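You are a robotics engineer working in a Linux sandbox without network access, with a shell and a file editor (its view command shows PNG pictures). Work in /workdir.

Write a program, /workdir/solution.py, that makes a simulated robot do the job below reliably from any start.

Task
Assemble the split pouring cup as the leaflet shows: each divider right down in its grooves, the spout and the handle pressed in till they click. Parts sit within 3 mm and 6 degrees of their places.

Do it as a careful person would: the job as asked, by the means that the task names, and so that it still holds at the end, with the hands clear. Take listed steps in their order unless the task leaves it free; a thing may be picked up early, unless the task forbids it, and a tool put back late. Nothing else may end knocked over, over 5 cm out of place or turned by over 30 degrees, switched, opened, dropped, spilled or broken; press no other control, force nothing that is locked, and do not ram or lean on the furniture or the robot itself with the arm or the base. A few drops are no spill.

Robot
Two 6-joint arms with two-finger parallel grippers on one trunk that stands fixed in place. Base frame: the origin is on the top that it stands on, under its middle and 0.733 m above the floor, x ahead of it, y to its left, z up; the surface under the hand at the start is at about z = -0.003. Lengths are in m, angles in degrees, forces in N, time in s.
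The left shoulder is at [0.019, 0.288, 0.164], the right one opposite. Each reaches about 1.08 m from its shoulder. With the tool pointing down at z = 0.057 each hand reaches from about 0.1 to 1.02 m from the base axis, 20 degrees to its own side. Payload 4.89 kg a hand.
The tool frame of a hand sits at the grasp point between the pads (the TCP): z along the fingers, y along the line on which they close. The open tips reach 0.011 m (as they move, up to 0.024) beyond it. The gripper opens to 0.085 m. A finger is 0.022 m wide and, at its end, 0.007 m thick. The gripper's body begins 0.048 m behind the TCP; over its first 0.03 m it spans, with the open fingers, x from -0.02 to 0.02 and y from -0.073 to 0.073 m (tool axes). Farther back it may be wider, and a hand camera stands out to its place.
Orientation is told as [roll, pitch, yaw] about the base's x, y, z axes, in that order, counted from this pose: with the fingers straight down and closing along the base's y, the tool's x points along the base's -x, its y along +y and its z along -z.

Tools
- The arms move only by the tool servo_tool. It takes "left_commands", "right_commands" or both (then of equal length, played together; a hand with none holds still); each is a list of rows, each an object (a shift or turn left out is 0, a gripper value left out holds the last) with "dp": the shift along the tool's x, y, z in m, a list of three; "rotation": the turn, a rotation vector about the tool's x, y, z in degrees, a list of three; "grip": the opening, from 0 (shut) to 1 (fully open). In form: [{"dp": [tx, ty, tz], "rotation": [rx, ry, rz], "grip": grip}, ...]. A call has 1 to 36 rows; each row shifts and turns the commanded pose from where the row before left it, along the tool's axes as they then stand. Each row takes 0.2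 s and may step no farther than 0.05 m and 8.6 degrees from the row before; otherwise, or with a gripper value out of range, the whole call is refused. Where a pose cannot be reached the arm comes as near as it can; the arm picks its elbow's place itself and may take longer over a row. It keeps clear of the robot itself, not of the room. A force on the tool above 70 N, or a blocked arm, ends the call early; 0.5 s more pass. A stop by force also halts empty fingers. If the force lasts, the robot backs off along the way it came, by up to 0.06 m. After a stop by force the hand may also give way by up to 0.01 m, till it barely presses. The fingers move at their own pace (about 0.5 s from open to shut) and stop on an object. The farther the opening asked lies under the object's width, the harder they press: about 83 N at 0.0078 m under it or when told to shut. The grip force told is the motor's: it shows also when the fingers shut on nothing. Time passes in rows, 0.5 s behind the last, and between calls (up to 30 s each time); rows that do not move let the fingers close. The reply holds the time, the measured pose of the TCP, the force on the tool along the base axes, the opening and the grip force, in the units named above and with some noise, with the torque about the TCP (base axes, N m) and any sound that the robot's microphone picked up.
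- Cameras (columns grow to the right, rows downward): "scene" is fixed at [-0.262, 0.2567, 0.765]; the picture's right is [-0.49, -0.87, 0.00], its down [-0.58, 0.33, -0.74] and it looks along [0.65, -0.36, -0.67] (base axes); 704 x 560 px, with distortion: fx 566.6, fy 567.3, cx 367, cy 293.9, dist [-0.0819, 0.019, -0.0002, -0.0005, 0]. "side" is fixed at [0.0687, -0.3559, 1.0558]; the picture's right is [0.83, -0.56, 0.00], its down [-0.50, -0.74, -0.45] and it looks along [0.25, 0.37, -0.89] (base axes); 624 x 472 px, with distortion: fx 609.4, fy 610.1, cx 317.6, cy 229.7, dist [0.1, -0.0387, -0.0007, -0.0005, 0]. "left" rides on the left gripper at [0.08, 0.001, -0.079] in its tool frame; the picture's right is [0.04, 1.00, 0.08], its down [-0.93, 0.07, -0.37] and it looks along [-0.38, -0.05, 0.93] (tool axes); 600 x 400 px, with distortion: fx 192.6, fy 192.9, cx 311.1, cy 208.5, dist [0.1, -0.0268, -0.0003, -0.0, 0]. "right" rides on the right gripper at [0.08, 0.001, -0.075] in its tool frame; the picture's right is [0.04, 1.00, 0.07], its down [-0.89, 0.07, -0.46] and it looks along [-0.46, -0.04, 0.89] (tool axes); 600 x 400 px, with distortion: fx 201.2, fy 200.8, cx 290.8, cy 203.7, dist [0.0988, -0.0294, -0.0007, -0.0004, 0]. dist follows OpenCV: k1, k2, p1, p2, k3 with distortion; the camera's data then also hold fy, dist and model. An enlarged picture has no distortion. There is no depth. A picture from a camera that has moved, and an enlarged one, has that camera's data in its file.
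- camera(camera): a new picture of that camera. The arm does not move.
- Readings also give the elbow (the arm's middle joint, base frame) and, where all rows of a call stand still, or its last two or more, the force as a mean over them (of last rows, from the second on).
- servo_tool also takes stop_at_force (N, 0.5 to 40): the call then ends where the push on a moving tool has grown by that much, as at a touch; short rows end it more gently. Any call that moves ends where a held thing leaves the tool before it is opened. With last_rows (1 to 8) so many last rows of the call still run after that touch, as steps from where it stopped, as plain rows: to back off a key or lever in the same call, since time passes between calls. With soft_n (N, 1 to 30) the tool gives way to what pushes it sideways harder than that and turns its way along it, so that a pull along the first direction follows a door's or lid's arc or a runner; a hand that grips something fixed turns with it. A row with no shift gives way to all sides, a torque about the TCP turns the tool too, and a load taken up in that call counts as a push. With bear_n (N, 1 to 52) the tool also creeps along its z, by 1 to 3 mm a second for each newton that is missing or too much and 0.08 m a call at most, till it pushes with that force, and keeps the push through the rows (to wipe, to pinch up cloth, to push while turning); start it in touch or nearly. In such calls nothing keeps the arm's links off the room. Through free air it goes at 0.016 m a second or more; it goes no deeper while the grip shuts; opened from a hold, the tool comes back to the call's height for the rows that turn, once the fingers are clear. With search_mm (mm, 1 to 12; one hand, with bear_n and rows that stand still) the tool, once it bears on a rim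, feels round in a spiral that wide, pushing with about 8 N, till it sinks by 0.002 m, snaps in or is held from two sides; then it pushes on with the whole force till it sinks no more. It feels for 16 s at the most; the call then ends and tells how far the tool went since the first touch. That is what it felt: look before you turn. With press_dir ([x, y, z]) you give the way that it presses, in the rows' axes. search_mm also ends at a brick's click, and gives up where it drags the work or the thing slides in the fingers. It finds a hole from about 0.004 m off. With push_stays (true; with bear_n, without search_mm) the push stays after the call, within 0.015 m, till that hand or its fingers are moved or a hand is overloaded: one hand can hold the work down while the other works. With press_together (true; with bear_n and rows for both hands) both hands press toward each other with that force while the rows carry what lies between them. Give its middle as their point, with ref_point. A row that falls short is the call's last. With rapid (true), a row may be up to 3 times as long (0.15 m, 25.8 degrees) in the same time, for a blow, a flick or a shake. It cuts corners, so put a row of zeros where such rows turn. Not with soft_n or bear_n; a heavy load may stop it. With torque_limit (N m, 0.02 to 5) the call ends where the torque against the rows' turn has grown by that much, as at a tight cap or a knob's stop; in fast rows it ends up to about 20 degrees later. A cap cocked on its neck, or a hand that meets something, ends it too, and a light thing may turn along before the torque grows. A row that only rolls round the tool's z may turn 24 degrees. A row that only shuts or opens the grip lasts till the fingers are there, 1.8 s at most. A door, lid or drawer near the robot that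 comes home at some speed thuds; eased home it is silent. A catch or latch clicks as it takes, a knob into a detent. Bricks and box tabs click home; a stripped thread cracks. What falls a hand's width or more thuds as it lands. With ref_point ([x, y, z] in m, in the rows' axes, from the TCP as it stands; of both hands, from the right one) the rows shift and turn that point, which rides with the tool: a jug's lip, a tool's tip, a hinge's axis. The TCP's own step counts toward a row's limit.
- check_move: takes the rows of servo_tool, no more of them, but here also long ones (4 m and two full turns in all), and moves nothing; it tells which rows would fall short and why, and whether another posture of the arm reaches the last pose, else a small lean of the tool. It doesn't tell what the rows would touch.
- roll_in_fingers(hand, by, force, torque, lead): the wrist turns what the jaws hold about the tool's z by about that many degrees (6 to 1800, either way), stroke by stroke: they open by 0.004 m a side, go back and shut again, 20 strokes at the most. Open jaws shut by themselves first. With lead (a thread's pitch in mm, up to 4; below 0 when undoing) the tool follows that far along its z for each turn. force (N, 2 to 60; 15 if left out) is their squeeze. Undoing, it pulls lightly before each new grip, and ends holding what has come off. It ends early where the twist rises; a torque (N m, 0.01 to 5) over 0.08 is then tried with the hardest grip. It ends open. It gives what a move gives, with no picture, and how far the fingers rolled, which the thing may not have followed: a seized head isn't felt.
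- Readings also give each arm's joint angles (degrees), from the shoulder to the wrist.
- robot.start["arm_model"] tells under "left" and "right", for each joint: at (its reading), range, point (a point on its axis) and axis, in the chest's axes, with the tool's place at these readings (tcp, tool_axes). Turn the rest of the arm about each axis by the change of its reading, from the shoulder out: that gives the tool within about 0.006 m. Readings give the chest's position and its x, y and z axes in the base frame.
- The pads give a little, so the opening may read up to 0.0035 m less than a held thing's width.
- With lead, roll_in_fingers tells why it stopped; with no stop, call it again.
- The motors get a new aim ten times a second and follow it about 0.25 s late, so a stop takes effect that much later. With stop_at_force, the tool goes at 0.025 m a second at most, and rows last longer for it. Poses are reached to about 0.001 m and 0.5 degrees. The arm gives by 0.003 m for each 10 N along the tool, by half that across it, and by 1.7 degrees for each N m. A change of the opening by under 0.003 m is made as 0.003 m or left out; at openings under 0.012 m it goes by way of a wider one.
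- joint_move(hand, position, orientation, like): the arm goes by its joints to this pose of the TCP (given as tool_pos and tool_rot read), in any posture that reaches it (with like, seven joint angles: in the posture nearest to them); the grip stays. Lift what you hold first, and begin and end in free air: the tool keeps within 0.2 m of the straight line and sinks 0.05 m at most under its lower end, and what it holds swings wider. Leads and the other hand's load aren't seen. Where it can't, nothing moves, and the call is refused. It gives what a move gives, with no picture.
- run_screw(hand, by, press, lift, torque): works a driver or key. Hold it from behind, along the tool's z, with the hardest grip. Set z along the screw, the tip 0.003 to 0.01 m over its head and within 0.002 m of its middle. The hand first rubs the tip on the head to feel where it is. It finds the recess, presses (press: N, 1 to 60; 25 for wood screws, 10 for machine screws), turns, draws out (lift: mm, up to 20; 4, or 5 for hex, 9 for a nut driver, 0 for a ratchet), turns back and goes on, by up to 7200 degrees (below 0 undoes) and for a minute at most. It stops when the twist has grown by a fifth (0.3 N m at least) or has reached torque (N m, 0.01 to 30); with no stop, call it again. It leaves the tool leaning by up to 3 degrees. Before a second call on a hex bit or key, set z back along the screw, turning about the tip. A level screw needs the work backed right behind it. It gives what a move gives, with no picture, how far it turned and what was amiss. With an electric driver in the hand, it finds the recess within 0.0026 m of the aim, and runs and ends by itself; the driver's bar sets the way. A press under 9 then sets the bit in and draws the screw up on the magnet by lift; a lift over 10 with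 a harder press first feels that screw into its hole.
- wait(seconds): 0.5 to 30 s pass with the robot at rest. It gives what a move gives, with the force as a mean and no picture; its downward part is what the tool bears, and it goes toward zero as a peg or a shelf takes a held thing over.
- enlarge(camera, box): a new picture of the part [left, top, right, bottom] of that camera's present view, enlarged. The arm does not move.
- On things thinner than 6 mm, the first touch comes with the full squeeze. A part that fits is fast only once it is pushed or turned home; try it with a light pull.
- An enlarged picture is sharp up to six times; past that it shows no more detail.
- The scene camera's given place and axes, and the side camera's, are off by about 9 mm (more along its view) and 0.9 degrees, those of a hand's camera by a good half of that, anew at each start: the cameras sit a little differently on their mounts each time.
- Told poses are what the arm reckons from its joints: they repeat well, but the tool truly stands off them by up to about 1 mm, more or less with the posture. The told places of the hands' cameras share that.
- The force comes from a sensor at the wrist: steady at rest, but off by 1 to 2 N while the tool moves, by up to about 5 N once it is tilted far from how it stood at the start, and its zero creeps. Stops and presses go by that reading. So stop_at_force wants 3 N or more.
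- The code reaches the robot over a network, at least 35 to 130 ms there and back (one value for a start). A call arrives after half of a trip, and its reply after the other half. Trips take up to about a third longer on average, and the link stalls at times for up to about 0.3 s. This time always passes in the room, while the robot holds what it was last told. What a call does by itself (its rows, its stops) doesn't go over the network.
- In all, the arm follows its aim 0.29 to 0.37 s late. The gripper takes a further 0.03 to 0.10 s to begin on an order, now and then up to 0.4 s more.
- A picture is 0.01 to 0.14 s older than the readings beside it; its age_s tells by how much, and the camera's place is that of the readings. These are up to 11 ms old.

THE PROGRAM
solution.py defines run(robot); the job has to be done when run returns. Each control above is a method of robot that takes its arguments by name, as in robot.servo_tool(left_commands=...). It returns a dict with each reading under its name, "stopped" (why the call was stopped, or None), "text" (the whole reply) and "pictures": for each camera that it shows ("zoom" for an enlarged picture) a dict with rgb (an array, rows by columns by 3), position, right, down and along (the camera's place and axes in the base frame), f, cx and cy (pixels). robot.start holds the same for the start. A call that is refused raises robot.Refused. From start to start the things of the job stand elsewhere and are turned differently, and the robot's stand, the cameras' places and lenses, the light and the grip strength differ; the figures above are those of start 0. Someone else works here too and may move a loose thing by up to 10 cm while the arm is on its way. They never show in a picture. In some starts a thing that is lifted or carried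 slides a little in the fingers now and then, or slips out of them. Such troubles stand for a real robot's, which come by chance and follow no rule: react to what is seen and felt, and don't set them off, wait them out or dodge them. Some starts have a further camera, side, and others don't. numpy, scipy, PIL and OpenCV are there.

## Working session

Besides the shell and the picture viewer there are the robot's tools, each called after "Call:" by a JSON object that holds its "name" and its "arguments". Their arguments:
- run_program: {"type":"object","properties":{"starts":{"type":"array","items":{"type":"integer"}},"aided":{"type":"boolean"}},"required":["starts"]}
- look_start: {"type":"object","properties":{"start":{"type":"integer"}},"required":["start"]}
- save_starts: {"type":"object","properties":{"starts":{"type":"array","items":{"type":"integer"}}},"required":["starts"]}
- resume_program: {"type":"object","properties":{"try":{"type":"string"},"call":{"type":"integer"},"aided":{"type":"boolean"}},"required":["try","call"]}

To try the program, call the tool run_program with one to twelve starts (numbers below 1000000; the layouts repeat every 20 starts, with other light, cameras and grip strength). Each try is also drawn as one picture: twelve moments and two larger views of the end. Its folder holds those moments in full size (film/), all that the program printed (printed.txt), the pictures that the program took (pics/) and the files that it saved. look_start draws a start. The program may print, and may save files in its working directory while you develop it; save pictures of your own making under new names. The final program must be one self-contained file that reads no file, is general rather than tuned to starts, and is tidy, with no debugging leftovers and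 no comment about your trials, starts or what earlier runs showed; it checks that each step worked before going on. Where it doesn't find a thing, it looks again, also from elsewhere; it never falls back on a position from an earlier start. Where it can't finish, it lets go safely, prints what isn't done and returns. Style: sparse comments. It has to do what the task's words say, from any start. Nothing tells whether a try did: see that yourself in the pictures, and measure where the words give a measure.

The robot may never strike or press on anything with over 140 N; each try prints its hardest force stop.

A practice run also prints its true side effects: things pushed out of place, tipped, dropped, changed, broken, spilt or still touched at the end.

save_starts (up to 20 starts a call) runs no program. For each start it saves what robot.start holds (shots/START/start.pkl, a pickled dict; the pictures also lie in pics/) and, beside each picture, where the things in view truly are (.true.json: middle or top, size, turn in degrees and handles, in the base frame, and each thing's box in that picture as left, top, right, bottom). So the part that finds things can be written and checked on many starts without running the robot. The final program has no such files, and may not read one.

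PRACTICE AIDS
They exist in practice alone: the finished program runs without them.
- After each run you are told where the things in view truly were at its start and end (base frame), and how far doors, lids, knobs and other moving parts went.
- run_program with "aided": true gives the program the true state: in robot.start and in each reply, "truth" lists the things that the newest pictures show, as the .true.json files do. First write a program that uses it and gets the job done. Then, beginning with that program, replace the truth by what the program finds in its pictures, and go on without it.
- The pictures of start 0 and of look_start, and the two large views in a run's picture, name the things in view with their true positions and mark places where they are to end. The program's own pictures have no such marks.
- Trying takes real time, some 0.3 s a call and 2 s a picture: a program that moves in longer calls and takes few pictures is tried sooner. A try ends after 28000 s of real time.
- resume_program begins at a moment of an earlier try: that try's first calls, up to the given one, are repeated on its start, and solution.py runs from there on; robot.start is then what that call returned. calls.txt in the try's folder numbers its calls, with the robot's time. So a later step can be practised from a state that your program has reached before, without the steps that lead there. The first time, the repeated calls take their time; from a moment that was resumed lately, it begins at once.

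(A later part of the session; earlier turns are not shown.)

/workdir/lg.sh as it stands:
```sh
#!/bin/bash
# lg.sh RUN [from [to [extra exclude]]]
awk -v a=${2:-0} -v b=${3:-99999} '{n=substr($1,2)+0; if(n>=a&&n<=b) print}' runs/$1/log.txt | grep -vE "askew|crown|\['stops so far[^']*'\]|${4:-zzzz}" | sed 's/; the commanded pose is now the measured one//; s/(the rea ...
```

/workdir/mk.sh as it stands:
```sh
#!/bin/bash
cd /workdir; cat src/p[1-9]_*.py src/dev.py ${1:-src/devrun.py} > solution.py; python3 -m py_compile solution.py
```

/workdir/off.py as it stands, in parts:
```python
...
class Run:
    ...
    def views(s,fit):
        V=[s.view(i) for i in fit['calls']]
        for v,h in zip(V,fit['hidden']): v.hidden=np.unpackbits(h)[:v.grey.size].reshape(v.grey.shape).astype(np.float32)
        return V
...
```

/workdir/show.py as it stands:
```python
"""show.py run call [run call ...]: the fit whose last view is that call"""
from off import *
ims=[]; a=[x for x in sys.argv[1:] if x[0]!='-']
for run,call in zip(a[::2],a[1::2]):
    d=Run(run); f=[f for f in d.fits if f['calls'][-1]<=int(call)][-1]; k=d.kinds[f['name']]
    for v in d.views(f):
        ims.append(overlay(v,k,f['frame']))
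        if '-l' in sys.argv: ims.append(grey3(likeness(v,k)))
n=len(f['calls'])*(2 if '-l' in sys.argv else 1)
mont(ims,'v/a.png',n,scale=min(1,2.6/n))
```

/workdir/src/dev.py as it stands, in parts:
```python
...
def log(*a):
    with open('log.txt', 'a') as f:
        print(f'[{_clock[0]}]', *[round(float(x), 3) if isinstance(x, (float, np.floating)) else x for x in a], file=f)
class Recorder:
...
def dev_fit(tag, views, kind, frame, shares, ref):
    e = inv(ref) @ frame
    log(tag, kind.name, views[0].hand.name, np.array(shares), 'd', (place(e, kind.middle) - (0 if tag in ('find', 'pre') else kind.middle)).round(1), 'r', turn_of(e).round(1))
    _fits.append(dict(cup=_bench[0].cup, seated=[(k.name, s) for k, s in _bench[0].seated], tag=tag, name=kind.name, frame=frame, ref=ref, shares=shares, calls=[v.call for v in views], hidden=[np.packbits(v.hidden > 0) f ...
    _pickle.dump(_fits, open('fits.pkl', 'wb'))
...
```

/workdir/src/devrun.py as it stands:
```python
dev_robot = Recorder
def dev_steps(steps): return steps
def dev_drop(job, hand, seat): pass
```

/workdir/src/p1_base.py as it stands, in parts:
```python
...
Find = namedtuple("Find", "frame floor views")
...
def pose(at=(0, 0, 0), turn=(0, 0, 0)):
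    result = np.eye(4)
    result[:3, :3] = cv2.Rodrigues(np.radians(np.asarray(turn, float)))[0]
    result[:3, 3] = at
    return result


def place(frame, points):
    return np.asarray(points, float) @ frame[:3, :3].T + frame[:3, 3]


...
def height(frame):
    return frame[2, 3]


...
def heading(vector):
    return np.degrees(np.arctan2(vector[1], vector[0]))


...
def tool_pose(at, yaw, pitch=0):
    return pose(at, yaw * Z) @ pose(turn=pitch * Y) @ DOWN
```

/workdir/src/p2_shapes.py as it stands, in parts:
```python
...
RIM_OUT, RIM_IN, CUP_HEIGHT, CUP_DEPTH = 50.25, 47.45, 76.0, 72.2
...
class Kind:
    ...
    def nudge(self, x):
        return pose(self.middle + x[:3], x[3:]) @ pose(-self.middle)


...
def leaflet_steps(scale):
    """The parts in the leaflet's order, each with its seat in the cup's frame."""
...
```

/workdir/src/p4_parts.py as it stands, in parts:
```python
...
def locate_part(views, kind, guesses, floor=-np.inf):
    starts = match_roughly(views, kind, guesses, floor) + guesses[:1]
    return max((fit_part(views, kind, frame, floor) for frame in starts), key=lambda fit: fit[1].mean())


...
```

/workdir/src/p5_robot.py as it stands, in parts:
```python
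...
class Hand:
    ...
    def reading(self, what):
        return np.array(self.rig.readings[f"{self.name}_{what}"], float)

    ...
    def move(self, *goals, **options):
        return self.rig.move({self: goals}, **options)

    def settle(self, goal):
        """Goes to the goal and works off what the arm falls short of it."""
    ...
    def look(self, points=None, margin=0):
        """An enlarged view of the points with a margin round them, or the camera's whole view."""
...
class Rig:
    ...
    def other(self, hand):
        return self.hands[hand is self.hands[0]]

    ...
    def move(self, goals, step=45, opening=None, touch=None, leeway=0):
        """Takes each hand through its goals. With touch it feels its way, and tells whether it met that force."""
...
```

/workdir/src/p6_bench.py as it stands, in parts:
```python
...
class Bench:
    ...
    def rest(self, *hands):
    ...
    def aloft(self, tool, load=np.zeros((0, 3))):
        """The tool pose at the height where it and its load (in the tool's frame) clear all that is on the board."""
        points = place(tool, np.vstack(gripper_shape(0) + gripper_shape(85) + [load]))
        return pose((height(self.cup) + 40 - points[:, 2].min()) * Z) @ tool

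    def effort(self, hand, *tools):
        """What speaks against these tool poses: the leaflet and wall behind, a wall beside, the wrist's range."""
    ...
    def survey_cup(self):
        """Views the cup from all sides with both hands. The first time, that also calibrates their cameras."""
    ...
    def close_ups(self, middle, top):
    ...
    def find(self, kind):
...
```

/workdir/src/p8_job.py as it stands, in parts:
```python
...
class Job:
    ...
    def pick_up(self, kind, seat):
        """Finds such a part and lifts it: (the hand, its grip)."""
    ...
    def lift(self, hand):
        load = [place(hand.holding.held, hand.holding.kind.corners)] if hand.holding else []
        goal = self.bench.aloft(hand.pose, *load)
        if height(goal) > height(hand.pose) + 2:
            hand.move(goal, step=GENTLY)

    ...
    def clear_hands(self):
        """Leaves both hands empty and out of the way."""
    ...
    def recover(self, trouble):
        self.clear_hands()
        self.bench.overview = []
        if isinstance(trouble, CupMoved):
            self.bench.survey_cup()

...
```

Call:
{"name": "run_program", "arguments": {"starts": [9,15]}}

```text
start 9: the program ran to its end; ended at 380 s after 217 calls; force stops 0; side effects: none; picture: runs/015_start9/film.png
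truly, at the start (base frame, m): wide divider middle [0.436, -0.218, 0.058], turned -79.0 degrees; medium divider middle [0.365, 0.164, 0.058], turned -79.0 degrees; medium divider middle [0.449, -0.284, 0.058], turned -79.0 degrees; narrow divider middle [0.424, -0.153, 0.058], turned -79.0 degrees; narrow divider middle [0.352, 0.229, 0.058], turned -79.0 degrees; cup spout middle [0.328, -0.207, 0.046], turned -119.0 degrees; cup handle middle [0.24, 0.187, 0.05], turned -154.0 degrees; split cup leaflet middle [0.629, 0.028, 0.127], turned -80.0 degrees; split pouring cup middle [0.394, 0.007, 0.047], turned -169.0 degrees; split cup work board middle [0.366, 0.001, 0.033], turned -79.0 degrees
truly, at the end (base frame, m): wide divider middle [0.438, -0.088, 0.011], turned 71.0 degrees; medium divider middle [0.355, 0.17, 0.058], turned -80.0 degrees; medium divider middle [0.432, -0.278, 0.058], turned -80.0 degrees; narrow divider middle [0.408, -0.148, 0.058], turned -80.0 degrees; narrow divider middle [0.343, 0.236, 0.058], turned -80.0 degrees; cup spout middle [0.313, -0.2, 0.046], turned -120.0 degrees; cup handle middle [0.231, 0.196, 0.05], turned -155.0 degrees
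wide divider: test drop at 0.45
Stopped: the wide divider can't be gripped where it lies. Not in place: wide divider, medium divider, medium divider, narrow divider, narrow divider, spout, handle.

start 15: the program ran to its end; ended at 2263 s after 1506 calls; force stops 0; side effects: none; picture: runs/015_start15/film.png
truly, at the start (base frame, m): wide divider middle [0.25, -0.151, 0.056], turned -104.0 degrees; medium divider middle [0.343, 0.235, 0.056], turned -104.0 degrees; medium divider middle [0.235, -0.216, 0.056], turned -104.0 degrees; narrow divider middle [0.266, -0.085, 0.056], turned -104.0 degrees; narrow divider middle [0.359, 0.301, 0.056], turned -104.0 degrees; cup spout middle [0.154, -0.095, 0.044], turned -144.0 degrees; cup handle middle [0.237, 0.308, 0.048], turned -179.0 degrees; split cup leaflet middle [0.53, 0.022, 0.123], turned -104.0 degrees; split pouring cup middle [0.305, 0.076, 0.045], turned 166.0 degrees
truly, at the end (base frame, m): wide divider middle [0.305, 0.075, 0.056], turned 170.0 degrees; medium divider middle [0.288, 0.078, 0.056], turned 170.0 degrees; medium divider middle [0.32, 0.072, 0.056], turned -10.0 degrees; narrow divider middle [0.333, 0.072, 0.056], turned 176.0 degrees; narrow divider middle [0.273, 0.081, 0.056], turned 170.0 degrees; cup spout middle [0.154, -0.095, 0.044], turned -144.0 degrees; cup handle middle [0.237, 0.309, 0.048], turned -179.0 degrees
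wide divider: test drop at 0.41
medium divider: test drop at 0.80
medium divider: test drop at 0.49
medium divider: the fingers met something on their way
medium divider: the medium divider sticks
narrow divider: test drop at 0.52
narrow divider: stopped in row 8 (left hand): the held thing left the tool; the commanded pose is now the measured one
narrow divider: test drop at 0.97
narrow divider: the fingers met something on their way
narrow divider: the fingers met something on their way
narrow divider: the fingers met something on their way
narrow divider: the fingers met something on their way
narrow divider: the fingers met something on their way
narrow divider: the fingers met something on their way
narrow divider: the fingers met something on their way
narrow divider: the fingers met something on their way
narrow divider: the fingers met something on their way
narrow divider: the fingers met something on their way
narrow divider: the fingers met something on their way
narrow divider: the fingers met something on their way
narrow divider: the fingers met something on their way
narrow divider: the fingers met something on their way
narrow divider: the fingers met something on their way
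narrow divider: the fingers met something on their way
Stopped: the narrow divider can't be gripped where it lies. Not in place: narrow divider, spout, handle.
```

```bash
cd /workdir; ./lg.sh 015_start9 0 9999 "push|lumps|pre |released" | head -120
```

```text
[29] cup [394.13 6.64 84.94] 10.6 1.0 0.92 10 [-0.07 -0.03 0.44]
[44] find wide right [0.99 0.78] d [ 0.2 -228.9 49.5] r [ 1.2 -0.1 -0. ]
[44] terrain True False False
[44] plan 99.544 right True 2.399 hindrance 0 [ 0. 0. 74.48] [ 0. 0. -1.] (10.560715632713652, ([ 1.25, -0.11, -0. ]))
[50] gripped right 2.3 2.399 [-0.3 1.9 0.5] 84.0
[50] way out [ 0. 0. 25.]
[54] >> 74.8 ['heard: thud']
[54] TROUBLE test drop at 0.45
[67] cup moved [-0.4 0.32 -0.08] [ 0. 0. -0.09] 0.936
[67] seated wide left [0. 0.] d [ 2.2 27.3 -26.7] r [-0. 0.1 -6.5]
[82] find wide right [0.3 0.35] d [ 79.7 -72.8 2.7] r [ 70.6 -13.4 22.4]
[82] find wide right [0.88 0.98] d [ 88.5 -80.9 1.9] r [89.5 2.2 1.9]
[82] terrain False True False
[82] slide 141.519 [-260.73 -58.08 -2.64] 28
[82] plan 205.326 left False 72.183 hindrance 0.0 [-37.99 -11. 36.09] [ 0. -1. 0.] (10.601228399334843, ([-0.45, 0.2 , 0. ]))
[84] touch 229.0 right (-30.00000000000003, ([ 0., 15., -0.])) (-32.638439693298125, array([-0., 15., -0.]))
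[88] touched True -0.925
[93] dragged False [ 4.3 -4.2 10.1]
[110] find wide right [0.23 0.57] d [ 34.3 -99.9 -1.5] r [-5.8 96.7 66.6]
[110] find wide right [0.72 0.77] d [ 44. -98.8 1.7] r [ -43. 99.7 -100.1]
[110] terrain False True False
[110] slide 181.927 [-220.31 -32.25 -46.45] 23
[110] plan 205.095 left False 72.183 hindrance 0.0 [37.99 11. 36.09] [0. 1. 0.] (10.600701736403181, ([-0.15, 0.21, -0. ]))
[112] touch 300.92 right (60.0, ([0., 0., 0.])) (13.54529662628238, array([0., 0., 0.]))
[116] touched True -5.958
[118] dragged True [ 0.2 -2.1 1. ]
[135] find wide right [0.25 0. ] d [ 19.4 -98.6 -1.4] r [ 87.7 42.2 -10.6]
[135] find wide right [0.76 0.74] d [ 25.6 -101.3 1.8] r [88.5 15.4 15.5]
[135] terrain False True False
[135] slide 249.443 [-202.66 -26.44 -19.7 ] 21
[135] plan 205.399 left False 72.183 hindrance 0.0 [-37.99 -11. 36.09] [ 0. -1. 0.] (10.60038130403862, ([-0.57, -0.01, -0. ]))
[137] touch 321.987 right (90.0, ([0., 0., 0.])) (70.29935434351069, array([ 0., 0., -0.]))
[141] touched True -3.755
[143] dragged True [ 0. -0.4 0.7]
[160] find wide right [0.05 0.05] d [ 18.3 -97.8 -4.1] r [62.5 -7. 36.8]
[160] find wide right [0.77 0.7 ] d [ 25.8 -101. 1.7] r [88.6 15.6 15.7]
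[160] terrain False True False
[160] slide 255.687 [-202.85 -26.7 -19.99] 21
[160] plan 205.193 left False 72.183 hindrance 0.0 [-37.99 -11. 36.09] [ 0. -1. 0.] (10.600433473595416, ([-0.36, 0. , -0. ]))
[162] touch 330.687 right (90.0, ([0., 0., 0.])) (70.00562967560893, array([0., 0., 0.]))
[166] touched True -3.637
[168] dragged True [ 0.6 -2. 3.2]
[185] find wide right [0.01 0.1 ] d [ 38.4 -106.3 41.2] r [ -3.4 -28.2 -25.5]
[185] find wide right [0.78 0.66] d [ 25.9 -101.1 1.8] r [88.4 15.6 15.7]
[185] terrain False True False
[185] slide 268.273 [-202.92 -26.67 -19.98] 21
[185] plan 205.405 left False 72.183 hindrance 0.0 [-37.99 -11. 36.09] [ 0. -1. 0.] (10.60076533224182, ([-0.57, 0.07, -0. ]))
[187] touch 330.877 right (90.0, ([0., 0., 0.])) (70.0177950120086, array([ 0., 0., -0.]))
[191] touched True -3.695
[193] dragged True [ 0.1 -0.9 1. ]
[202] SHORT 4.146
[211] find wide right [0.01 0.11] d [ 39.7 -99.2 33.8] r [ 2.5 -24.6 -19.9]
[211] find wide right [0.8 0.75] d [ 26.1 -100.8 1.7] r [88.5 15.4 15.6]
[211] terrain False True False
[211] LOST the wide can't be gripped where it lies
```

View /workdir/runs/015_start9/film.png

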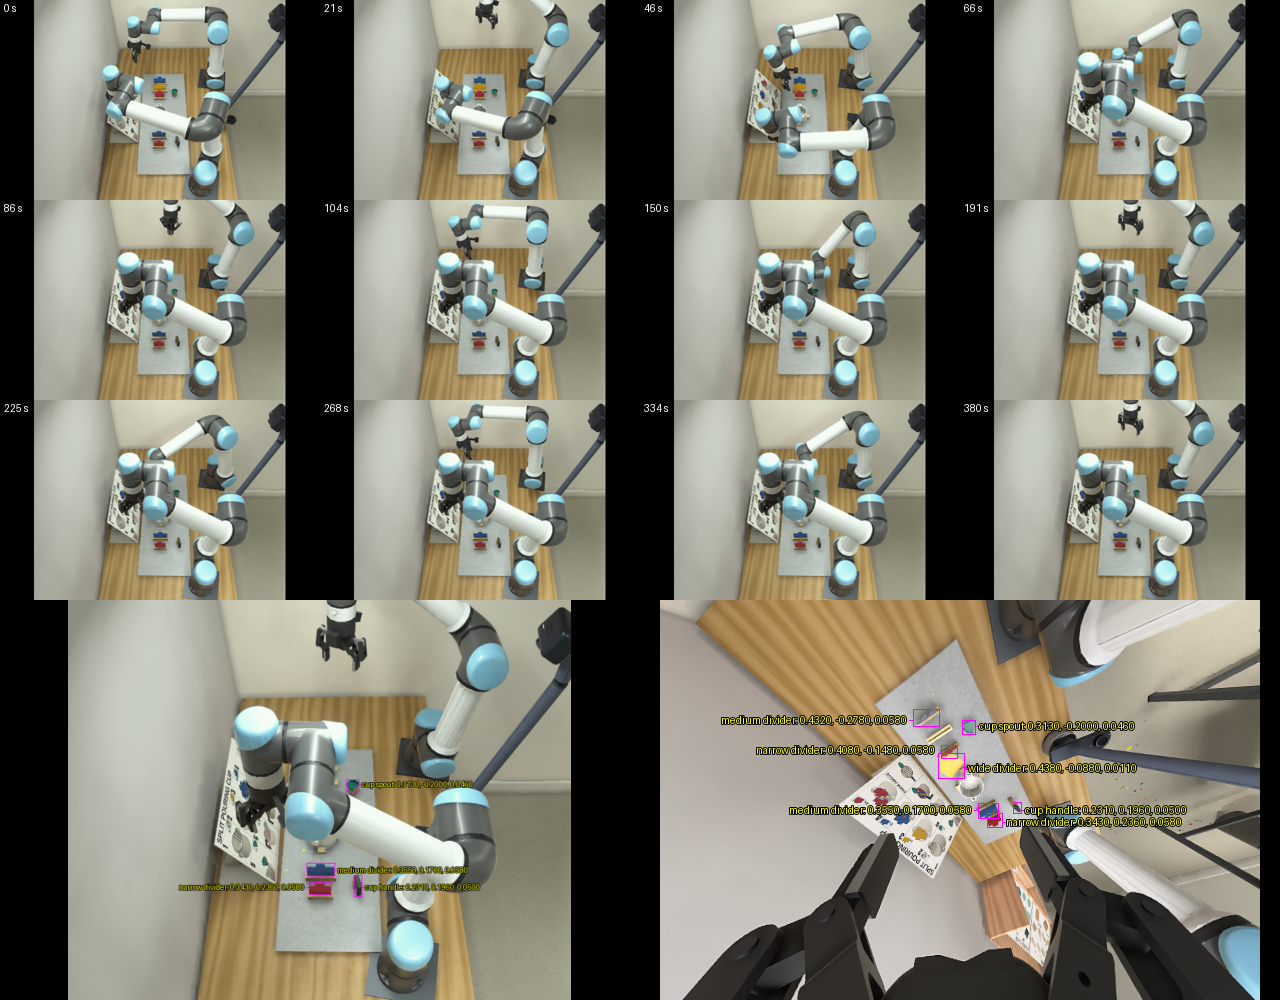

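```bash
cd /workdir && ./lg.sh 014_start2 | grep -E "touch|near|PINCH|up |again|TROUBLE" | head -40; echo; ./lg.sh 015_start15 0 900 "push|lumps|pre |released|cup moved|held |fall short|way out .* 0. 0. 25|down|terrain True|hindrance 0 \[" | awk '!/find/ || !/\[0\.[0-3]* 0\.|\[0\. /' | cut -c1-130
```

```text
[29] cup [349.25 43.33 86.71] -3.96 1.045 0.934 10 [ 0.2 0.09 -0.01]
[112] touch 85 85.1 11.677 11.0 [0.2 0. 0.8]
[115] touch 80 80.3 13.477 12.974 [-0.1 0. 0.5]
[118] touch 76 76.2 15.077 14.696 [-0.2 0.4 0.5]
[121] touch 72 72.5 16.177 15.975 [ 0. -0.1 0. ]
[124] touch 66 66.2 18.077 17.928 [-0.2 0.4 0.6]
[127] touch 40 40.3 23.577 22.712 [-0.2 0.3 0.8]
[130] touch 0 0.0 24.777 24.0 [ 0.3 -0.4 0.1]
[136] near 77.3 0.3 [ 0.2 -0.1 0.6]
[137] PINCH 0.5 2.5 75.427 73.6 2.4 [-0.2 1.4 5.4]
[138] up 73.3 0.0 [-0.3 0.3 -0.8]
[146] again wide left [1. 0.94] d [-0.3 -0.1 -0.2] r [-0. -0. 0.]
[151] near 77.7 1.0 [-1.3 1.1 4. ]
[152] PINCH 2 2.5 75.427 73.6 0.1 [-0.7 1.7 2.4]
[153] up 73.3 0.0 [ 0.1 0. -0.4]
[161] again wide left [1. 0.72] d [-0.6 -0. -7.2] r [-0.1 -0.1 -0.1]
[169] near 77.7 2.8 [-0.9 0.5 8.7]
[170] PINCH 4 2.5 75.427 74.0 21.1 [-2.1 1.1 13.3]
[178] again wide left [1. 0.84] d [-0. 0.3 -6.8] r [0.1 0.2 0.2]
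[186] near 77.7 1.0 [-0.6 -0.3 2.9]
[187] PINCH 2 6 75.427 67.7 3.2 [-0.5 2.6 5.8]
[189] up 70.3 0.1 [-0.3 0.1 0.4]
[197] again wide left [1. 0.88] d [-0.5 -0.2 -4.6] r [-0. 1. 0.1]
[205] near 77.7 3.5 [-1.5 0.1 9. ]
[206] PINCH 4 6 75.427 72.9 43.4 [-2. 5. 14.9]
[214] again wide left [1. 0.99] d [-0.3 -0.3 3.5] r [-0.1 1.3 -0.1]
[224] again wide left [1. 0.97] d [-2.4 0.3 -6.7] r [ 0.4 11.2 -0.1]
[234] again wide left [1. 0.91] d [-3.2 0.1 1.9] r [ -0.2 -14.2 0. ]
[244] again wide left [1. 0.77] d [-1.1 -0.2 -1.8] r [ 0.3 0.4 -0.2]

[29] cup [304.7 75.94 82.63] -13.586 1.02 0.927 10 [-0.23 -0.27 -0.28]
[50] find wide left [0.79 0.79] d [ -0.2 -233.3 51. ] r [ 0.2 -2.1 179.9]
[56] gripped left 2.4 2.449 [-0.3 0.3 1.3] 25.1
[56] way out [ 0. 0. 25.]
[60] TROUBLE test drop at 0.41
[73] seated wide right [0. 0.] d [ 24.9 -7. -29.1] r [ 0.5 -1.8 30.8]
[94] find wide left [0.07 0.1 ] d [-109.4 -20.2 25.1] r [-3.8 3.6 11. ]
[94] find wide left [0.98 0.99] d [-106. -27.8 13.3] r [ 89.8 -15.1 5.4]
[94] terrain False False False
[94] slide 16.183 [-30. 51.96 0. ] 6
[94] touch 53.242 left (-90.0, ([ 0., 15., -0.])) (-90.0, array([ 0., 15., -0.]))
[98] touched True -1.688
[100] dragged False [-0.8 0.5 0.3]
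[117] find wide left [0.26 0.09] d [-118.2 -5.8 23.6] r [ 6.3 10.6 7.8]
[117] find wide left [0.98 1. ] d [-119.1 -19.6 11.8] r [ 90. -15.5 1.9]
[117] terrain False False False
[117] plan 218.281 left False 73.667 hindrance 21.501 [ 29.59 -11. 36.83] [ 0. -1. 0.] (-22.266670725005667, ([ 1.31, -11. , -0. ]
[123] gripped left 73.7 73.667 [ 0.2 -0.3 1. ] 17.9
[123] way out [-30.31 17.5 7. ]
[125] meeting 128.452 157.47 (16.209956906672744, ([-44.93, -0.16, -0. ])) (16.512910088072857, array([44.93, -0.08, 0. ]))
[132] meet wide right [0.82 0.81 0.98] d [-0.2 0.1 -0.6] r [ 0.5 0.2 -0.4]
[138] gripped right 2.4 2.449 [-4.2 0.9 2. ] 25.1
[177] seated wide left [0.9 0.86] d [-0.5 0.6 0.2] r [-0.1 0.1 0.1]
[183] find medium left [0.98 0.99] d [ -0.1 163.6 50.7] r [ 0.1 -2. 179.9]
[191] gripped left 2.4 2.449 [-0.6 -0.5 1.9] 25.6
[191] way out [ 0. 0. 25.]
[195] TROUBLE test drop at 0.80
[208] seated medium right [0. 0.26] d [77.3 4.8 11.7] r [ -2. -18.4 -2.6]
[223] find medium left [0.07 0.11] d [-85.3 122.7 27.8] r [-5.9 -4.7 15.6]
[223] find medium left [1. 0.98] d [-91.4 121.7 14.6] r [ 75.1 -74. -93.2]
[223] terrain False False False
[223] plan 284.185 right False 73.667 hindrance 37.459 [-29.59 -6. 36.83] [ 0. -1. 0.] (60.12524519478961, ([ 0.27, -17.12, 0. ]))
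[231] gripped right 73.7 73.667 [-1.4 0.1 0.7] 17.5
[231] way out [ 0. 0. 25.]
[233] meeting 121.068 157.48 (-13.666203520636898, ([44.95, 0.06, -0. ])) (-13.605148325584793, array([-44.95, -0.02, -0. ]))
[240] meet medium left [0.99 0.91 0.89] d [ 0.2 0.5 -0.2] r [-0.7 0.4 0.6]
[247] gripped left 2.4 2.449 [-0.8 -1.3 2.6] 25.8
[288] seated medium right [0.9 0.86] d [-0.8 -0.3 0.6] r [ 0.4 0. -0. ]
[294] find medium left [0.96 0.99] d [ 0.1 -301.2 50.5] r [ 1.1 -0. -0.1]
[303] gripped left 2.4 2.449 [-0.9 0. 1.8] 24.9
[303] way out [ 0. 0. 25.]
[306] >> 459.4 ['heard: thud']
[307] TROUBLE test drop at 0.49
[320] seated medium right [0.07 0.06] d [-1.3 -7.5 3.5] r [-9.3 -3.4 1.1]
[335] find medium left [0.95 0.7 ] d [ -1.7 -192.6 36.5] r [ 0.1 58.9 169.9]
[335] find medium left [0.67 0.8 ] d [ -1.7 -192.8 36.6] r [ 0.4 60. 169.7]
[335] terrain False False False
[335] slide 384.976 [ 10.42 -59.09 0. ] 19
[335] touch 274.765 right (0.0, ([0., 0., 0.])) (0.0, array([0., 0., 0.]))
[339] touched True 6.035
[343] dragged False [ 0. -1. -0.3]
[360] find medium left [0.98 0.71] d [ 1.7 -192.3 36.4] r [ -0.2 58.1 170.2]
[360] find medium left [0.69 0.8 ] d [ 1.7 -192.7 36.5] r [ -0.5 -60. -169.7]
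[360] terrain False False False
[360] slide 344.545 [ 10.42 -59.09 0. ] 19
[360] touch 280.264 right (0.0, ([0., 0., 0.])) (0.0, array([0., 0., 0.]))
[364] touched True 6.367
[368] dragged False [ 0. -0.1 0. ]
[385] find medium left [0.98 0.72] d [ 4.4 -192.4 36.2] r [ 0. 58.7 169.9]
[385] find medium left [0.69 0.8 ] d [ 4.4 -192.7 36.3] r [ 0.2 59.9 169.7]
[385] terrain False False False
[385] slide 325.13 [ 10.42 -59.09 0. ] 19
[385] touch 284.652 right (0.0, ([0., 0., 0.])) (0.0, array([0., 0., 0.]))
[389] touched True 6.226
[391] dragged True [ 2.4 -6.1 3.3]
[403] SHORT 5.398
[409] find medium left [0.98 0.72] d [ 4.9 -192.5 36.4] r [ 0.2 59. 169.8]
[409] find medium left [0.69 0.79] d [ 4.9 -192.8 36.5] r [ 0.4 60. 169.7]
[409] terrain False False False
[409] slide 321.637 [ 10.42 -59.09 0. ] 19
[409] touch 281.826 right (0.0, ([0., 0., 0.])) (0.0, array([0., 0., 0.]))
[413] touched True 4.563
[415] dragged True [ 0.6 -1.9 0.8]
[432] find medium left [0.96 0.5 ] d [ 7.3 -192.1 36.5] r [-37.8 0.3 -0.1]
[432] find medium left [0.69 0.6 ] d [ 7.4 -192.5 36.5] r [ -0.7 -59.9 -169.6]
[432] terrain False False False
[432] slide 291.593 [ 10.42 -59.09 0. ] 19
[432] touch 279.272 right (-30.00000000000003, ([0., 0., 0.])) (-30.00000000000003, array([0., 0., 0.]))
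[436] touched True 2.954
[440] dragged False [ 0.4 -0.7 -0.3]
[443] SHORT 4.1
[458] find medium right [0.61 0.95] d [ 51.5 -186.4 31.5] r [-51. 0.4 0.7]
[458] find medium right [0.75 0.81] d [ 51.6 -186. 31.1] r [ -0.2 -76.1 -162.6]
[458] terrain False False False
[458] plan 298.922 right True 2.449 hindrance 148.09 [ 0. 0. 76.19] [ 0. 0. -1.] (-12.87158375616579, ([-51.05, 0.73, 0. ]))
[466] TROUBLE the fingers met something on their way
[488] find medium right [0.63 0.96] d [ 51.6 -186. 31.3] r [-50.6 0.3 0.5]
[488] find medium right [0.76 0.81] d [ 51.7 -185.8 31.2] r [-50.1 0.1 0.4]
[488] terrain False False False
[488] slide 144.017 [ 45.96 -38.57 0. ] 7
[488] touch 91.36 right (0.0, ([ 0., 15., 0.])) (0.0, array([ 0., 15., 0.]))
[492] touched True 0.013
[494] dragged False [-0.4 0. 1.1]
[511] find medium right [0.62 0.98] d [ 51.9 -186.2 31.4] r [-51.1 0.5 0.5]
[511] find medium right [0.75 0.83] d [ 51.9 -185.9 31. ] r [-50.2 0.2 0.3]
[511] terrain False False False
[511] slide 143.283 [ 45.96 -38.57 0. ] 7
[511] touch 88.646 right (0.0, ([ 0., 15., 0.])) (0.0, array([ 0., 15., 0.]))
[515] touched True -0.297
[517] dragged False [-0.7 -0.2 0.6]
[534] find medium right [0.64 0.99] d [ 53.3 -186.2 31.5] r [-50.8 0.4 0.4]
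[534] find medium right [0.77 0.83] d [ 53.4 -185.9 31.3] r [-50.2 0.1 0.4]
[534] terrain False False False
[534] slide 164.58 [ 45.96 -38.57 0. ] 7
[534] touch 79.672 right (0.0, ([ 0., 15., 0.])) (0.0, array([ 0., 15., 0.]))
[538] touched True -0.028
[540] dragged False [-0.5 -0.3 0.7]
[557] find medium right [0.67 1. ] d [ 53.8 -185.9 31. ] r [-50.5 0.3 0.1]
[557] find medium right [0.77 0.84] d [ 53.9 -185.8 31. ] r [-50.2 0.1 0.3]
[557] terrain False False False
[557] slide 183.826 [ 45.96 -38.57 0. ] 6
[557] touch 76.226 right (0.0, ([ 0., 15., 0.])) (0.0, array([ 0., 15., 0.]))
[561] touched True 0.352
[563] dragged False [-0.9 -0.2 0.4]
[580] find medium right [0.63 1. ] d [ 54. -186.2 31.5] r [-51. 0.4 0.4]
[580] find medium right [0.75 0.84] d [ 54.1 -185.9 31.3] r [ -0.2 -76.2 -162.8]
[580] terrain False False False
[580] slide 184.806 [ 45.96 -38.57 0. ] 6
[580] touch 75.649 right (0.0, ([ 0., 15., 0.])) (0.0, array([ 0., 15., 0.]))
[584] touched True -0.002
[586] dragged False [-0.9 -0.3 0.5]
[589] SHORT 4.344
[604] find medium right [0.57 1. ] d [ 54.8 -186.4 31.4] r [-51.7 0.6 0.6]
[604] find medium right [0.7 0.84] d [ 55. -185.8 30.7] r [-50.2 0.2 0.3]
[604] terrain False False False
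[604] plan 301.115 right True 2.449 hindrance 149.474 [ 0. 0. 76.19] [ 0. 0. -1.] (-12.89798783869901, ([-51.68, 0.91, -0. ]))
[610] gripped right 2.4 2.449 [ 2.9 -2.1 1.5] 25.4
[610] way out [35. 0. 7.]
[611] TROUBLE the medium sticks
[633] find medium right [0.76 0.99] d [ 72.4 -184.3 31.4] r [ 0.7 -75.6 -161.3]
[633] find medium right [0.88 0.85] d [ 72.4 -184.2 31.5] r [ 0.9 -75.4 -161.3]
[633] terrain False False False
[633] slide 115.809 [ 30. -51.96 0. ] 6
[633] touch 40.691 right (0.0, ([0., 0., 0.])) (0.0, array([0., 0., 0.]))
[637] touched True 0.212
[639] dragged False [-0.6 -0.4 -0.4]
[656] find medium right [0.76 0.99] d [ 72.7 -184.5 31.1] r [ 0.8 -75.6 -161.3]
[656] find medium right [0.88 0.9 ] d [ 72.7 -184.4 31.2] r [ 1. -75.4 -161.3]
[656] terrain False False False
[656] slide 119.206 [ 30. -51.96 0. ] 6
[656] touch 40.707 right (0.0, ([0., 0., 0.])) (0.0, array([0., 0., 0.]))
[660] touched True 0.412
[662] dragged False [-0.5 -0.9 -0.4]
[679] find medium right [0.75 0.99] d [ 72.5 -184.6 31. ] r [ 0.7 -76. -161.1]
[679] find medium right [0.86 0.84] d [ 72.6 -184.4 31.1] r [ 1.3 -75.3 -161.2]
[679] terrain False False False
[679] slide 118.335 [ 30. -51.96 0. ] 6
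[679] touch 40.672 right (0.0, ([0., 0., 0.])) (0.0, array([0., 0., 0.]))
[683] touched True 0.317
[685] dragged False [-0.4 -0.5 -0.4]
[702] find medium right [0.77 0.99] d [ 72.9 -184.3 31. ] r [ 0.9 -75.5 -161. ]
[702] find medium right [0.88 0.9 ] d [ 73. -184.2 31.1] r [ 1.1 -75.3 -161. ]
[702] terrain False False False
[702] slide 116.236 [ 30. -51.96 0. ] 6
[702] touch 40.738 right (0.0, ([0., 0., 0.])) (0.0, array([0., 0., 0.]))
[705] touched True 0.87
[707] dragged False [-0.5 -0.5 -0.6]
[724] find medium right [0.42 0.99] d [ 72.4 -184.2 30.6] r [ 1.1 -75.3 -161. ]
[724] find medium right [0.54 0.9 ] d [ 72.5 -184.2 30.7] r [ 1.5 -75.3 -160.9]
[724] terrain False False False
[724] slide 123.764 [ 30. -51.96 0. ] 6
[724] touch 40.714 right (0.0, ([0., 0., 0.])) (0.0, array([0., 0., 0.]))
[728] touched True 0.816
[730] dragged False [-0.6 -1.1 -0.2]
[747] find medium right [0.78 0.99] d [ 72.9 -184. 30.9] r [ 1.3 -75.4 -160.8]
[747] find medium right [0.88 0.9 ] d [ 72.9 -183.9 31. ] r [ 1.5 -75.1 -160.8]
[747] terrain False False False
[747] plan 293.527 right True 2.449 hindrance 142.824 [ 0. 0. 76.19] [ 0. 0. -1.] (-10.817825572697132, ([-50.05, 0.21, 0. ]))
[754] gripped right 2.4 2.449 [ 2.3 -1.7 0.9] 25.1
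[754] way out [35. 0. 7.]
[792] seated medium left [0.95 0.85] d [-0.2 -0.1 0.6] r [0.2 0.6 0.6]
[795] SHORT 4.778
[799] find narrow left [0.99 0.91] d [ 1. -162.5 50.4] r [-2.6 -0.1 0. ]
[805] gripped left 2.4 2.449 [-0.2 -1.3 1.2] 25.1
[805] way out [ 0. 0. 25.]
[808] >> 1278.2 ['heard: thud']
[809] TROUBLE test drop at 0.52
[822] seated narrow right [0. 0.] d [ 6.7 2.5 -22.7] r [-0. 0. 30.]
[837] find narrow left [0.98 1. ] d [ -9.9 -76.5 46.4] r [ 4.9 14.2 142.3]
[837] find narrow left [0.99 0.94] d [ -9.8 -76.5 46.5] r [ 4.8 14. 142.4]
[837] terrain False False False
[837] plan 168.438 left True 2.449 hindrance 34.992 [ 0. 0. 84.69] [ 0. 0. -1.] (-50.684810766845686, ([-11.47, 0.12, 0. ]))
[846] gripped left 2.4 2.449 [-0.4 -0.6 1. ] 25.1
[846] way out [ 0. 0. 25.]
[862] seated narrow right [0. 0.] d [ 22.7 -18.3 -21.2] r [-1.2 2.3 55.4]
[877] find narrow left [0.89 0.94] d [-91.4 -99.4 2.6] r [ 29.4 112.3 113.1]
[877] terrain False True False
[877] slide 9.828 [-93.81 -0.99 27.41] 10
[877] plan 164.498 right False 73.667 hindrance 0.0 [ 29.59 -16. 36.83] [ 0. -1. 0.] (-13.585002903448327, ([-0.05, 1.91, 0. ]))
[879] plan 184.153 right False 73.667 hindrance 0.0 [ 29.59 -11. 36.83] [ 0. -1. 0.] (-13.585002903448327, ([-0.05, 1.91, 0. ]))
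[880] plan 195.438 left False 73.667 hindrance 0.0 [ 29.59 -16. 36.83] [ 0. -1. 0.] (-13.585002903448327, ([-0.05, 1.91, 0. ]))
[881] plan 203.808 right False 73.667 hindrance 0.0 [29.59 -6. 36.83] [ 0. -1. 0.] (-13.585002903448327, ([-0.05, 1.91, 0. ]))
[882] plan 210.464 right False 73.667 hindrance 0.0 [ 29.59 -16. 36.83] [ 0. -1. 0.] (166.4149970965517, ([ 0.05, -1.91, -0. ]))
[883] plan 215.126 left False 73.667 hindrance 0.0 [ 29.59 -11. 36.83] [ 0. -1. 0.] (-13.585002903448327, ([-0.05, 1.91, 0. ]))
[884] plan 215.133 right False 73.667 hindrance 0.0 [ 25.83 -10.34 36.83] [-0.34 -0.94 0. ] (-13.576076313570667, ([ -0.05, -18.09
[885] plan 228.715 left False 73.667 hindrance 0.0 [ 29.59 -16. 36.83] [ 0. -1. 0.] (-193.5850029034483, ([ 0.05, -1.91, -0. ]))
[886] plan 230.12 right False 73.667 hindrance 0.0 [ 29.59 -11. 36.83] [ 0. -1. 0.] (166.4149970965517, ([ 0.05, -1.91, -0. ]))
[887] plan 234.815 left False 73.667 hindrance 0.0 [29.59 -6. 36.83] [ 0. -1. 0.] (-13.585002903448327, ([-0.05, 1.91, 0. ]))
[888] plan 234.827 right False 73.667 hindrance 0.0 [27.54 -5.64 36.83] [-0.34 -0.94 0. ] (-13.576076313570667, ([ -0.05, -18.09, 
[889] plan 245.512 left False 73.667 hindrance 0.0 [ 25.83 -10.34 36.83] [-0.34 -0.94 0. ] (-13.576076313570667, ([ -0.05, -18.09,
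[890] slide 10.878 [-86.62 28.76 27.41] 10
[890] plan 167.491 right False 73.667 hindrance 0.0 [ 29.59 -16. 36.83] [ 0. -1. 0.] (-13.585002903448327, ([-0.05, 1.91, 0. ]))
[891] plan 187.146 right False 73.667 hindrance 0.0 [ 29.59 -11. 36.83] [ 0. -1. 0.] (-13.585002903448327, ([-0.05, 1.91, 0. ]))
[892] plan 192.483 left False 73.667 hindrance 0.0 [ 29.59 -16. 36.83] [ 0. -1. 0.] (-13.585002903448327, ([-0.05, 1.91, 0. ]))
[893] touch 60.135 left (-60.0, ([0., 0., 0.])) (-32.587398636149345, array([0., 0., 0.]))
[897] touched True -3.664
[900] dragged False [ 1.2 -2.5 11.2]
```

```bash
cd /workdir && cat > lq.sh <<'E'
#!/bin/bash
# the recovery steps of a log, briefly
./lg.sh $1 ${2:-0} ${3:-99999} "push|lumps|pre |released|cup moved|held |fall short|down|terrain|hindrance 0 \[|SHORT|meeting|thud|way out \[ 0. +0. 25" | python3 -c "
import sys,re
L=[l.rstrip() for l in sys.stdin]; out=[]
def sh(l): return sum(map(float,re.search(r'\[([\d. ]+)\] d',l).group(1).split()))
for l in L:
    k=l.split()[1]
    if out and k==out[-1].split()[1] and (k in('plan','slide','touch') or k=='find' and l.split()[0]==out[-1].split()[0]):
        if k!='find' or sh(l)>sh(out[-1]): out[-1]=l
    elif k=='slide' and len(out)>1 and out[-1].split()[1]=='plan' and out[-2].split()[1]=='slide': out[-2:]=[l]
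    else: out.append(l)
print('\n'.join(re.sub(r'(\d\d)\.\d+',r'\1',l)[:115] for l in out))"
E
chmod +x lq.sh; ./lq.sh 015_start15 900 1130; python3 show.py 015_start15 335 015_start15 458 015_start15 1060
```

```text
[900] dragged False [ 1.2 -2.5 11]
[917] find narrow left [0.25 0.4 ] d [-184 -82 29] r [-62 -18 83]
[922] find narrow left [0.99 0.98] d [ -0. 233 50] r [-1.9 -0.2 0. ]
[930] gripped left 2.4 2.449 [-0.1 -0.4 1. ] 25
[969] seated narrow right [0.92 0.77] d [-0.8 0.7 0.3] r [ 0.5 -0.1 -0.1]
[975] find narrow left [0.86 0.68] d [-184 -90 -5.5] r [27. 22. 89]
[975] slide 106 [10 59 0. ] 7
[975] touch 252 left (-90, ([ 0., 0., -0.])) (-90, array([ 0., 0., -0.]))
[979] touched True -3.878
[981] dragged False [-0.9 -2.5 9.2]
[998] find narrow left [1. 0.91] d [-186 -32 1.8] r [ 0.6 127. 127]
[998] plan 191 right False 73 hindrance 0.0 [ 29 -11. 36] [ 0. -1. 0.] (-13, ([0.13, 0.18, 0. ]))
[1006] gripped right 73 73 [-0.7 -1. -0.3] 18
[1015] meet narrow left [0.95 0.73 0.99] d [-0.6 0.6 -0.2] r [ 0.2 0.4 -1.4]
[1022] gripped left 2.4 2.449 [-0.7 -0.5 1.1] 25
[1028] TROUBLE test drop at 0.97
[1041] seated narrow right [0.58 0.93] d [2. 4.2 0.6] r [-0. -0.1 6.4]
[1056] find narrow left [0.95 0.92] d [28 3. 50] r [ 0. -0.1 99]
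[1056] plan 237 left True 2.449 hindrance 145 [ 0. 0. 76] [ 0. 0. -1.] (-94, ([ 0.05, 0.09, -0. ]))
[1061] TROUBLE the fingers met something on their way
[1082] find narrow left [0.98 0.93] d [27 3.2 50] r [ 0.1 -0. 99]
[1082] plan 256 left True 2.449 hindrance 131 [ 0. 0. 84] [ 0. 0. -1.] (-93, ([-0.01, 0.07, 0. ]))
[1090] TROUBLE the fingers met something on their way
[1111] find narrow left [0.98 0.85] d [27 2.9 50] r [-0.1 -0.2 99]
[1111] plan 286 left True 2.449 hindrance 130 [ 0. 0. 84] [ 0.26 0. -0.97] (-93, ([ 0.21, 15, 0. ]))
[1119] TROUBLE the fingers met something on their way
```

View /workdir/v/a.png

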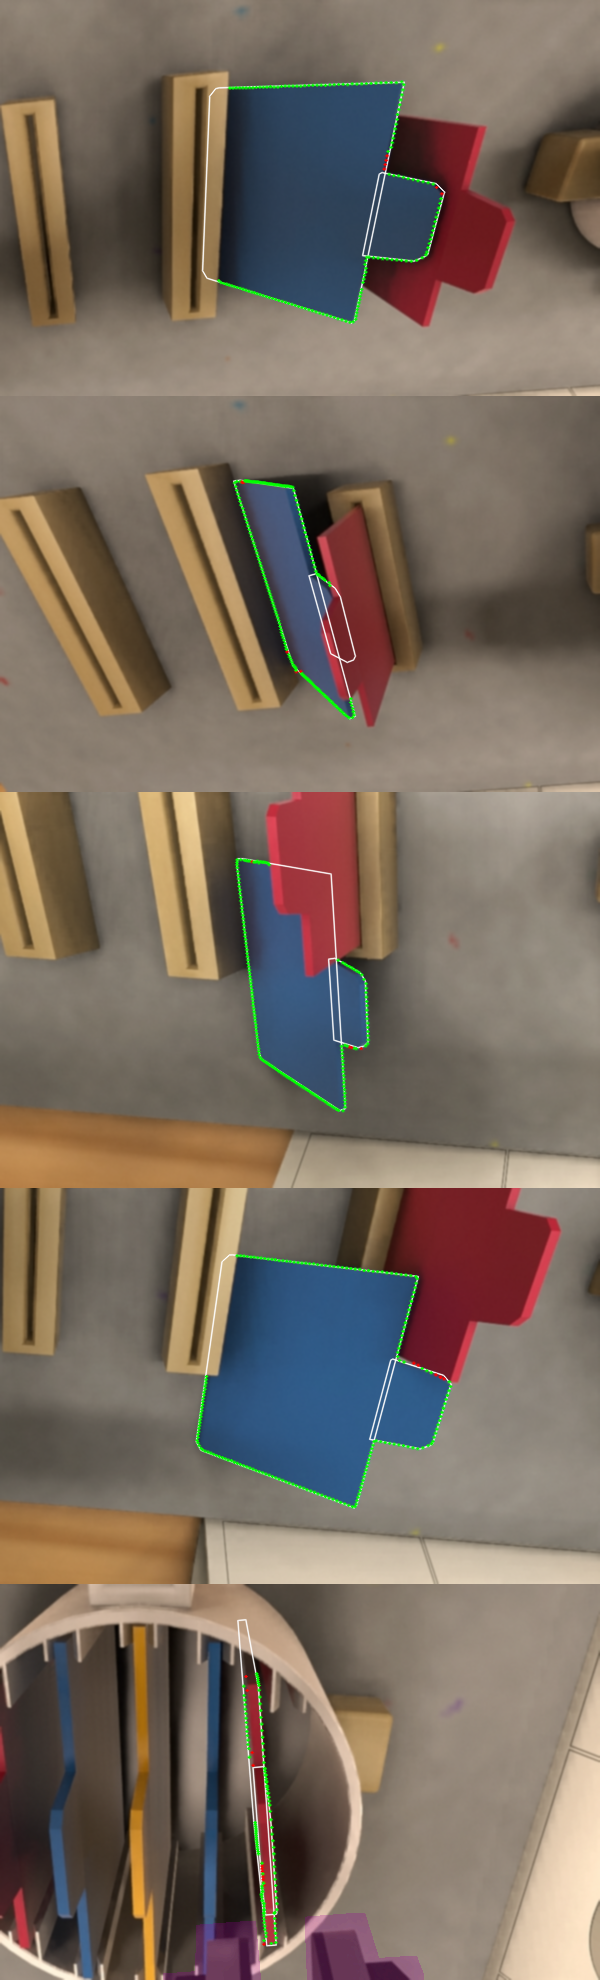

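```bash
cd /workdir && cat > src/devexp.py <<'E'
def run(robot):
    job = Job(Recorder(robot)); b = job.bench; b.survey_cup()
    kind, seat = leaflet_steps(b.scale)[0]
    for _ in range(4):
        try:
            hand, grip = job.pick_up(kind, seat)
            load = place(hand.holding.held, kind.corners)
            t = b.aloft(tool_pose(place(b.board, (-125, -30, 0)), b.yaw), load); hand.move(t, step=25)
            drop = place(t, load)[:, 2].min() - b.board[2, 3]
            hand.move(pose(-(drop - 3) * Z) @ t @ pose(turn=10 * X), step=20); hand.holding = None; hand.grip(40); job.lift(hand)
            break
        except Trouble as e:
            log('TROUBLE', e); job.recover(e)
    job.clear_hands(); b.overview = []
    found = b.find(kind)
    def again(found):
        m = place(found.frame, kind.middle); views = b.close_ups(m, m[2])
        fr, sh = locate_part(views, kind, [found.frame] + [found.frame @ kind.nudge(np.array([0, 0, 0, 0, a, 0])) for a in (-30, 30)])
        dev_fit('again', views, kind, fr, sh, found.frame)
        if sh.mean() < 0.6: b.overview = []; return b.find(kind)
        return Find(fr, -np.inf, views)
    hand = found.views[0].hand
    w = b.scale * 29.6
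    for pre, sq in ((0.5, 2), (2, 2), (4, 2), (0.5, 5), (2, 5), (4, 5), (2, 30)):
        try:
            fr = found.frame; p = place(fr, (0, 0, b.scale * CUP_DEPTH + 13)); p[2] = b.board[2, 3]
            t = min((tool_pose(p, heading(fr[:3, 2]) + a) for a in (0, 180)), key=lambda t: b.effort(hand, t))
            b.rest(job.rig.other(hand))
            hand.move(pose(140 * Z) @ t, pose(60 * Z) @ t, opening=w + 8); hand.settle(pose(30 * Z) @ t)
            hand.move(pose(17 * Z) @ t, step=1.2, touch=4); g = height(hand.pose) - height(t)
            hand.move(pose((g - pre) * Z) @ t); f0 = hand.force
            hand.grip(w - sq); log('PINCH', pre, sq, w, g, f0, hand.opening, hand.reading('grasp_force'), hand.force)
            for up in (2, 8, 30):
                hand.move(pose((g + up) * Z) @ t, step=3); log('  up', up, hand.opening, hand.reading('grasp_force'), hand.force)
            for i in range(3):
                hand.move(pose((g + 60) * Z) @ t, pose((g + 30) * Z) @ t, step=25); job.rig.readings = job.rig.robot.wait(seconds=10); log('  shake', hand.opening, hand.reading('grasp_force'))
            v = hand.look(place(pose(30 * Z) @ fr, kind.corners), 30); f2, sh = locate_part([v], kind, [pose(30 * Z) @ fr]); dev_fit('inhand', [v], kind, f2, sh, pose(30 * Z) @ fr)
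            hand.move(pose((g + 1) * Z) @ t, step=3)
        except Trouble as e: log('TROUBLE', e)
        hand.grip(w + 8); hand.move(pose(140 * Z) @ t); found = again(found)
E
./mk.sh src/devexp.py
```

```text
(no output)
```

Call:
{"name": "run_program", "arguments": {"starts": [9,15]}}

```text
start 9: the program ran to its end; ended at 676 s after 314 calls; force stops 0; side effects: none; picture: runs/016_start9/film.png
truly, at the start (base frame, m): wide divider middle [0.436, -0.218, 0.058], turned -79.0 degrees; medium divider middle [0.365, 0.164, 0.058], turned -79.0 degrees; medium divider middle [0.449, -0.284, 0.058], turned -79.0 degrees; narrow divider middle [0.424, -0.153, 0.058], turned -79.0 degrees; narrow divider middle [0.352, 0.229, 0.058], turned -79.0 degrees; cup spout middle [0.328, -0.207, 0.046], turned -119.0 degrees; cup handle middle [0.24, 0.187, 0.05], turned -154.0 degrees; split cup leaflet middle [0.629, 0.028, 0.127], turned -80.0 degrees; split pouring cup middle [0.394, 0.007, 0.047], turned -169.0 degrees; split cup work board middle [0.366, 0.001, 0.033], turned -79.0 degrees
truly, at the end (base frame, m): wide divider middle [0.292, -0.03, 0.021], turned -166.0 degrees; medium divider middle [0.365, 0.167, 0.058], turned -79.0 degrees; medium divider middle [0.449, -0.281, 0.058], turned -79.0 degrees; narrow divider middle [0.425, -0.151, 0.058], turned -79.0 degrees; narrow divider middle [0.353, 0.232, 0.058], turned -79.0 degrees; cup spout middle [0.329, -0.205, 0.046], turned -119.0 degrees; cup handle middle [0.241, 0.189, 0.05], turned -154.0 degrees; split pouring cup middle [0.396, 0.009, 0.047], turned -170.0 degrees; split cup work board middle [0.368, 0.004, 0.033], turned -79.0 degrees; split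 cup leaflet middle [0.629, 0.028, 0.127], turned -80.0 degrees

start 15: the program crashed; ended at 329 s after 210 calls; force stops 0; side effects: none; picture: runs/016_start15/film.png
truly, at the start (base frame, m): wide divider middle [0.25, -0.151, 0.056], turned -104.0 degrees; medium divider middle [0.343, 0.235, 0.056], turned -104.0 degrees; medium divider middle [0.235, -0.216, 0.056], turned -104.0 degrees; narrow divider middle [0.266, -0.085, 0.056], turned -104.0 degrees; narrow divider middle [0.359, 0.301, 0.056], turned -104.0 degrees; cup spout middle [0.154, -0.095, 0.044], turned -144.0 degrees; cup handle middle [0.237, 0.308, 0.048], turned -179.0 degrees; split cup leaflet middle [0.53, 0.022, 0.123], turned -104.0 degrees; split pouring cup middle [0.305, 0.076, 0.045], turned 166.0 degrees
truly, at the end (base frame, m): wide divider middle [0.129, 0.118, 0.007], turned -156.0 degrees; medium divider middle [0.343, 0.235, 0.056], turned -104.0 degrees; medium divider middle [0.235, -0.216, 0.056], turned -104.0 degrees; narrow divider middle [0.266, -0.085, 0.056], turned -104.0 degrees; narrow divider middle [0.359, 0.301, 0.056], turned -104.0 degrees; cup spout middle [0.154, -0.095, 0.044], turned -144.0 degrees; cup handle middle [0.237, 0.308, 0.048], turned -179.0 degrees; split pouring cup middle [0.305, 0.076, 0.045], turned 166.0 degrees; split cup work board middle [0.277, 0.083, 0.03], turned -104.0 degrees; split cup leaflet middle [0.53, 0.022, 0.123], turned -104.0 degrees
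Traceback (most recent call last):
  File "solution.py", line 1580, in run
    hand, grip = job.pick_up(kind, seat)
                 ~~~~~~~~~~~^^^^^^^^^^^^
  File "solution.py", line 1310, in pick_up
    raise Lost(f"the {kind.name} can't be gripped where it lies")
<run_path>.Lost: the wide divider can't be gripped where it lies
```

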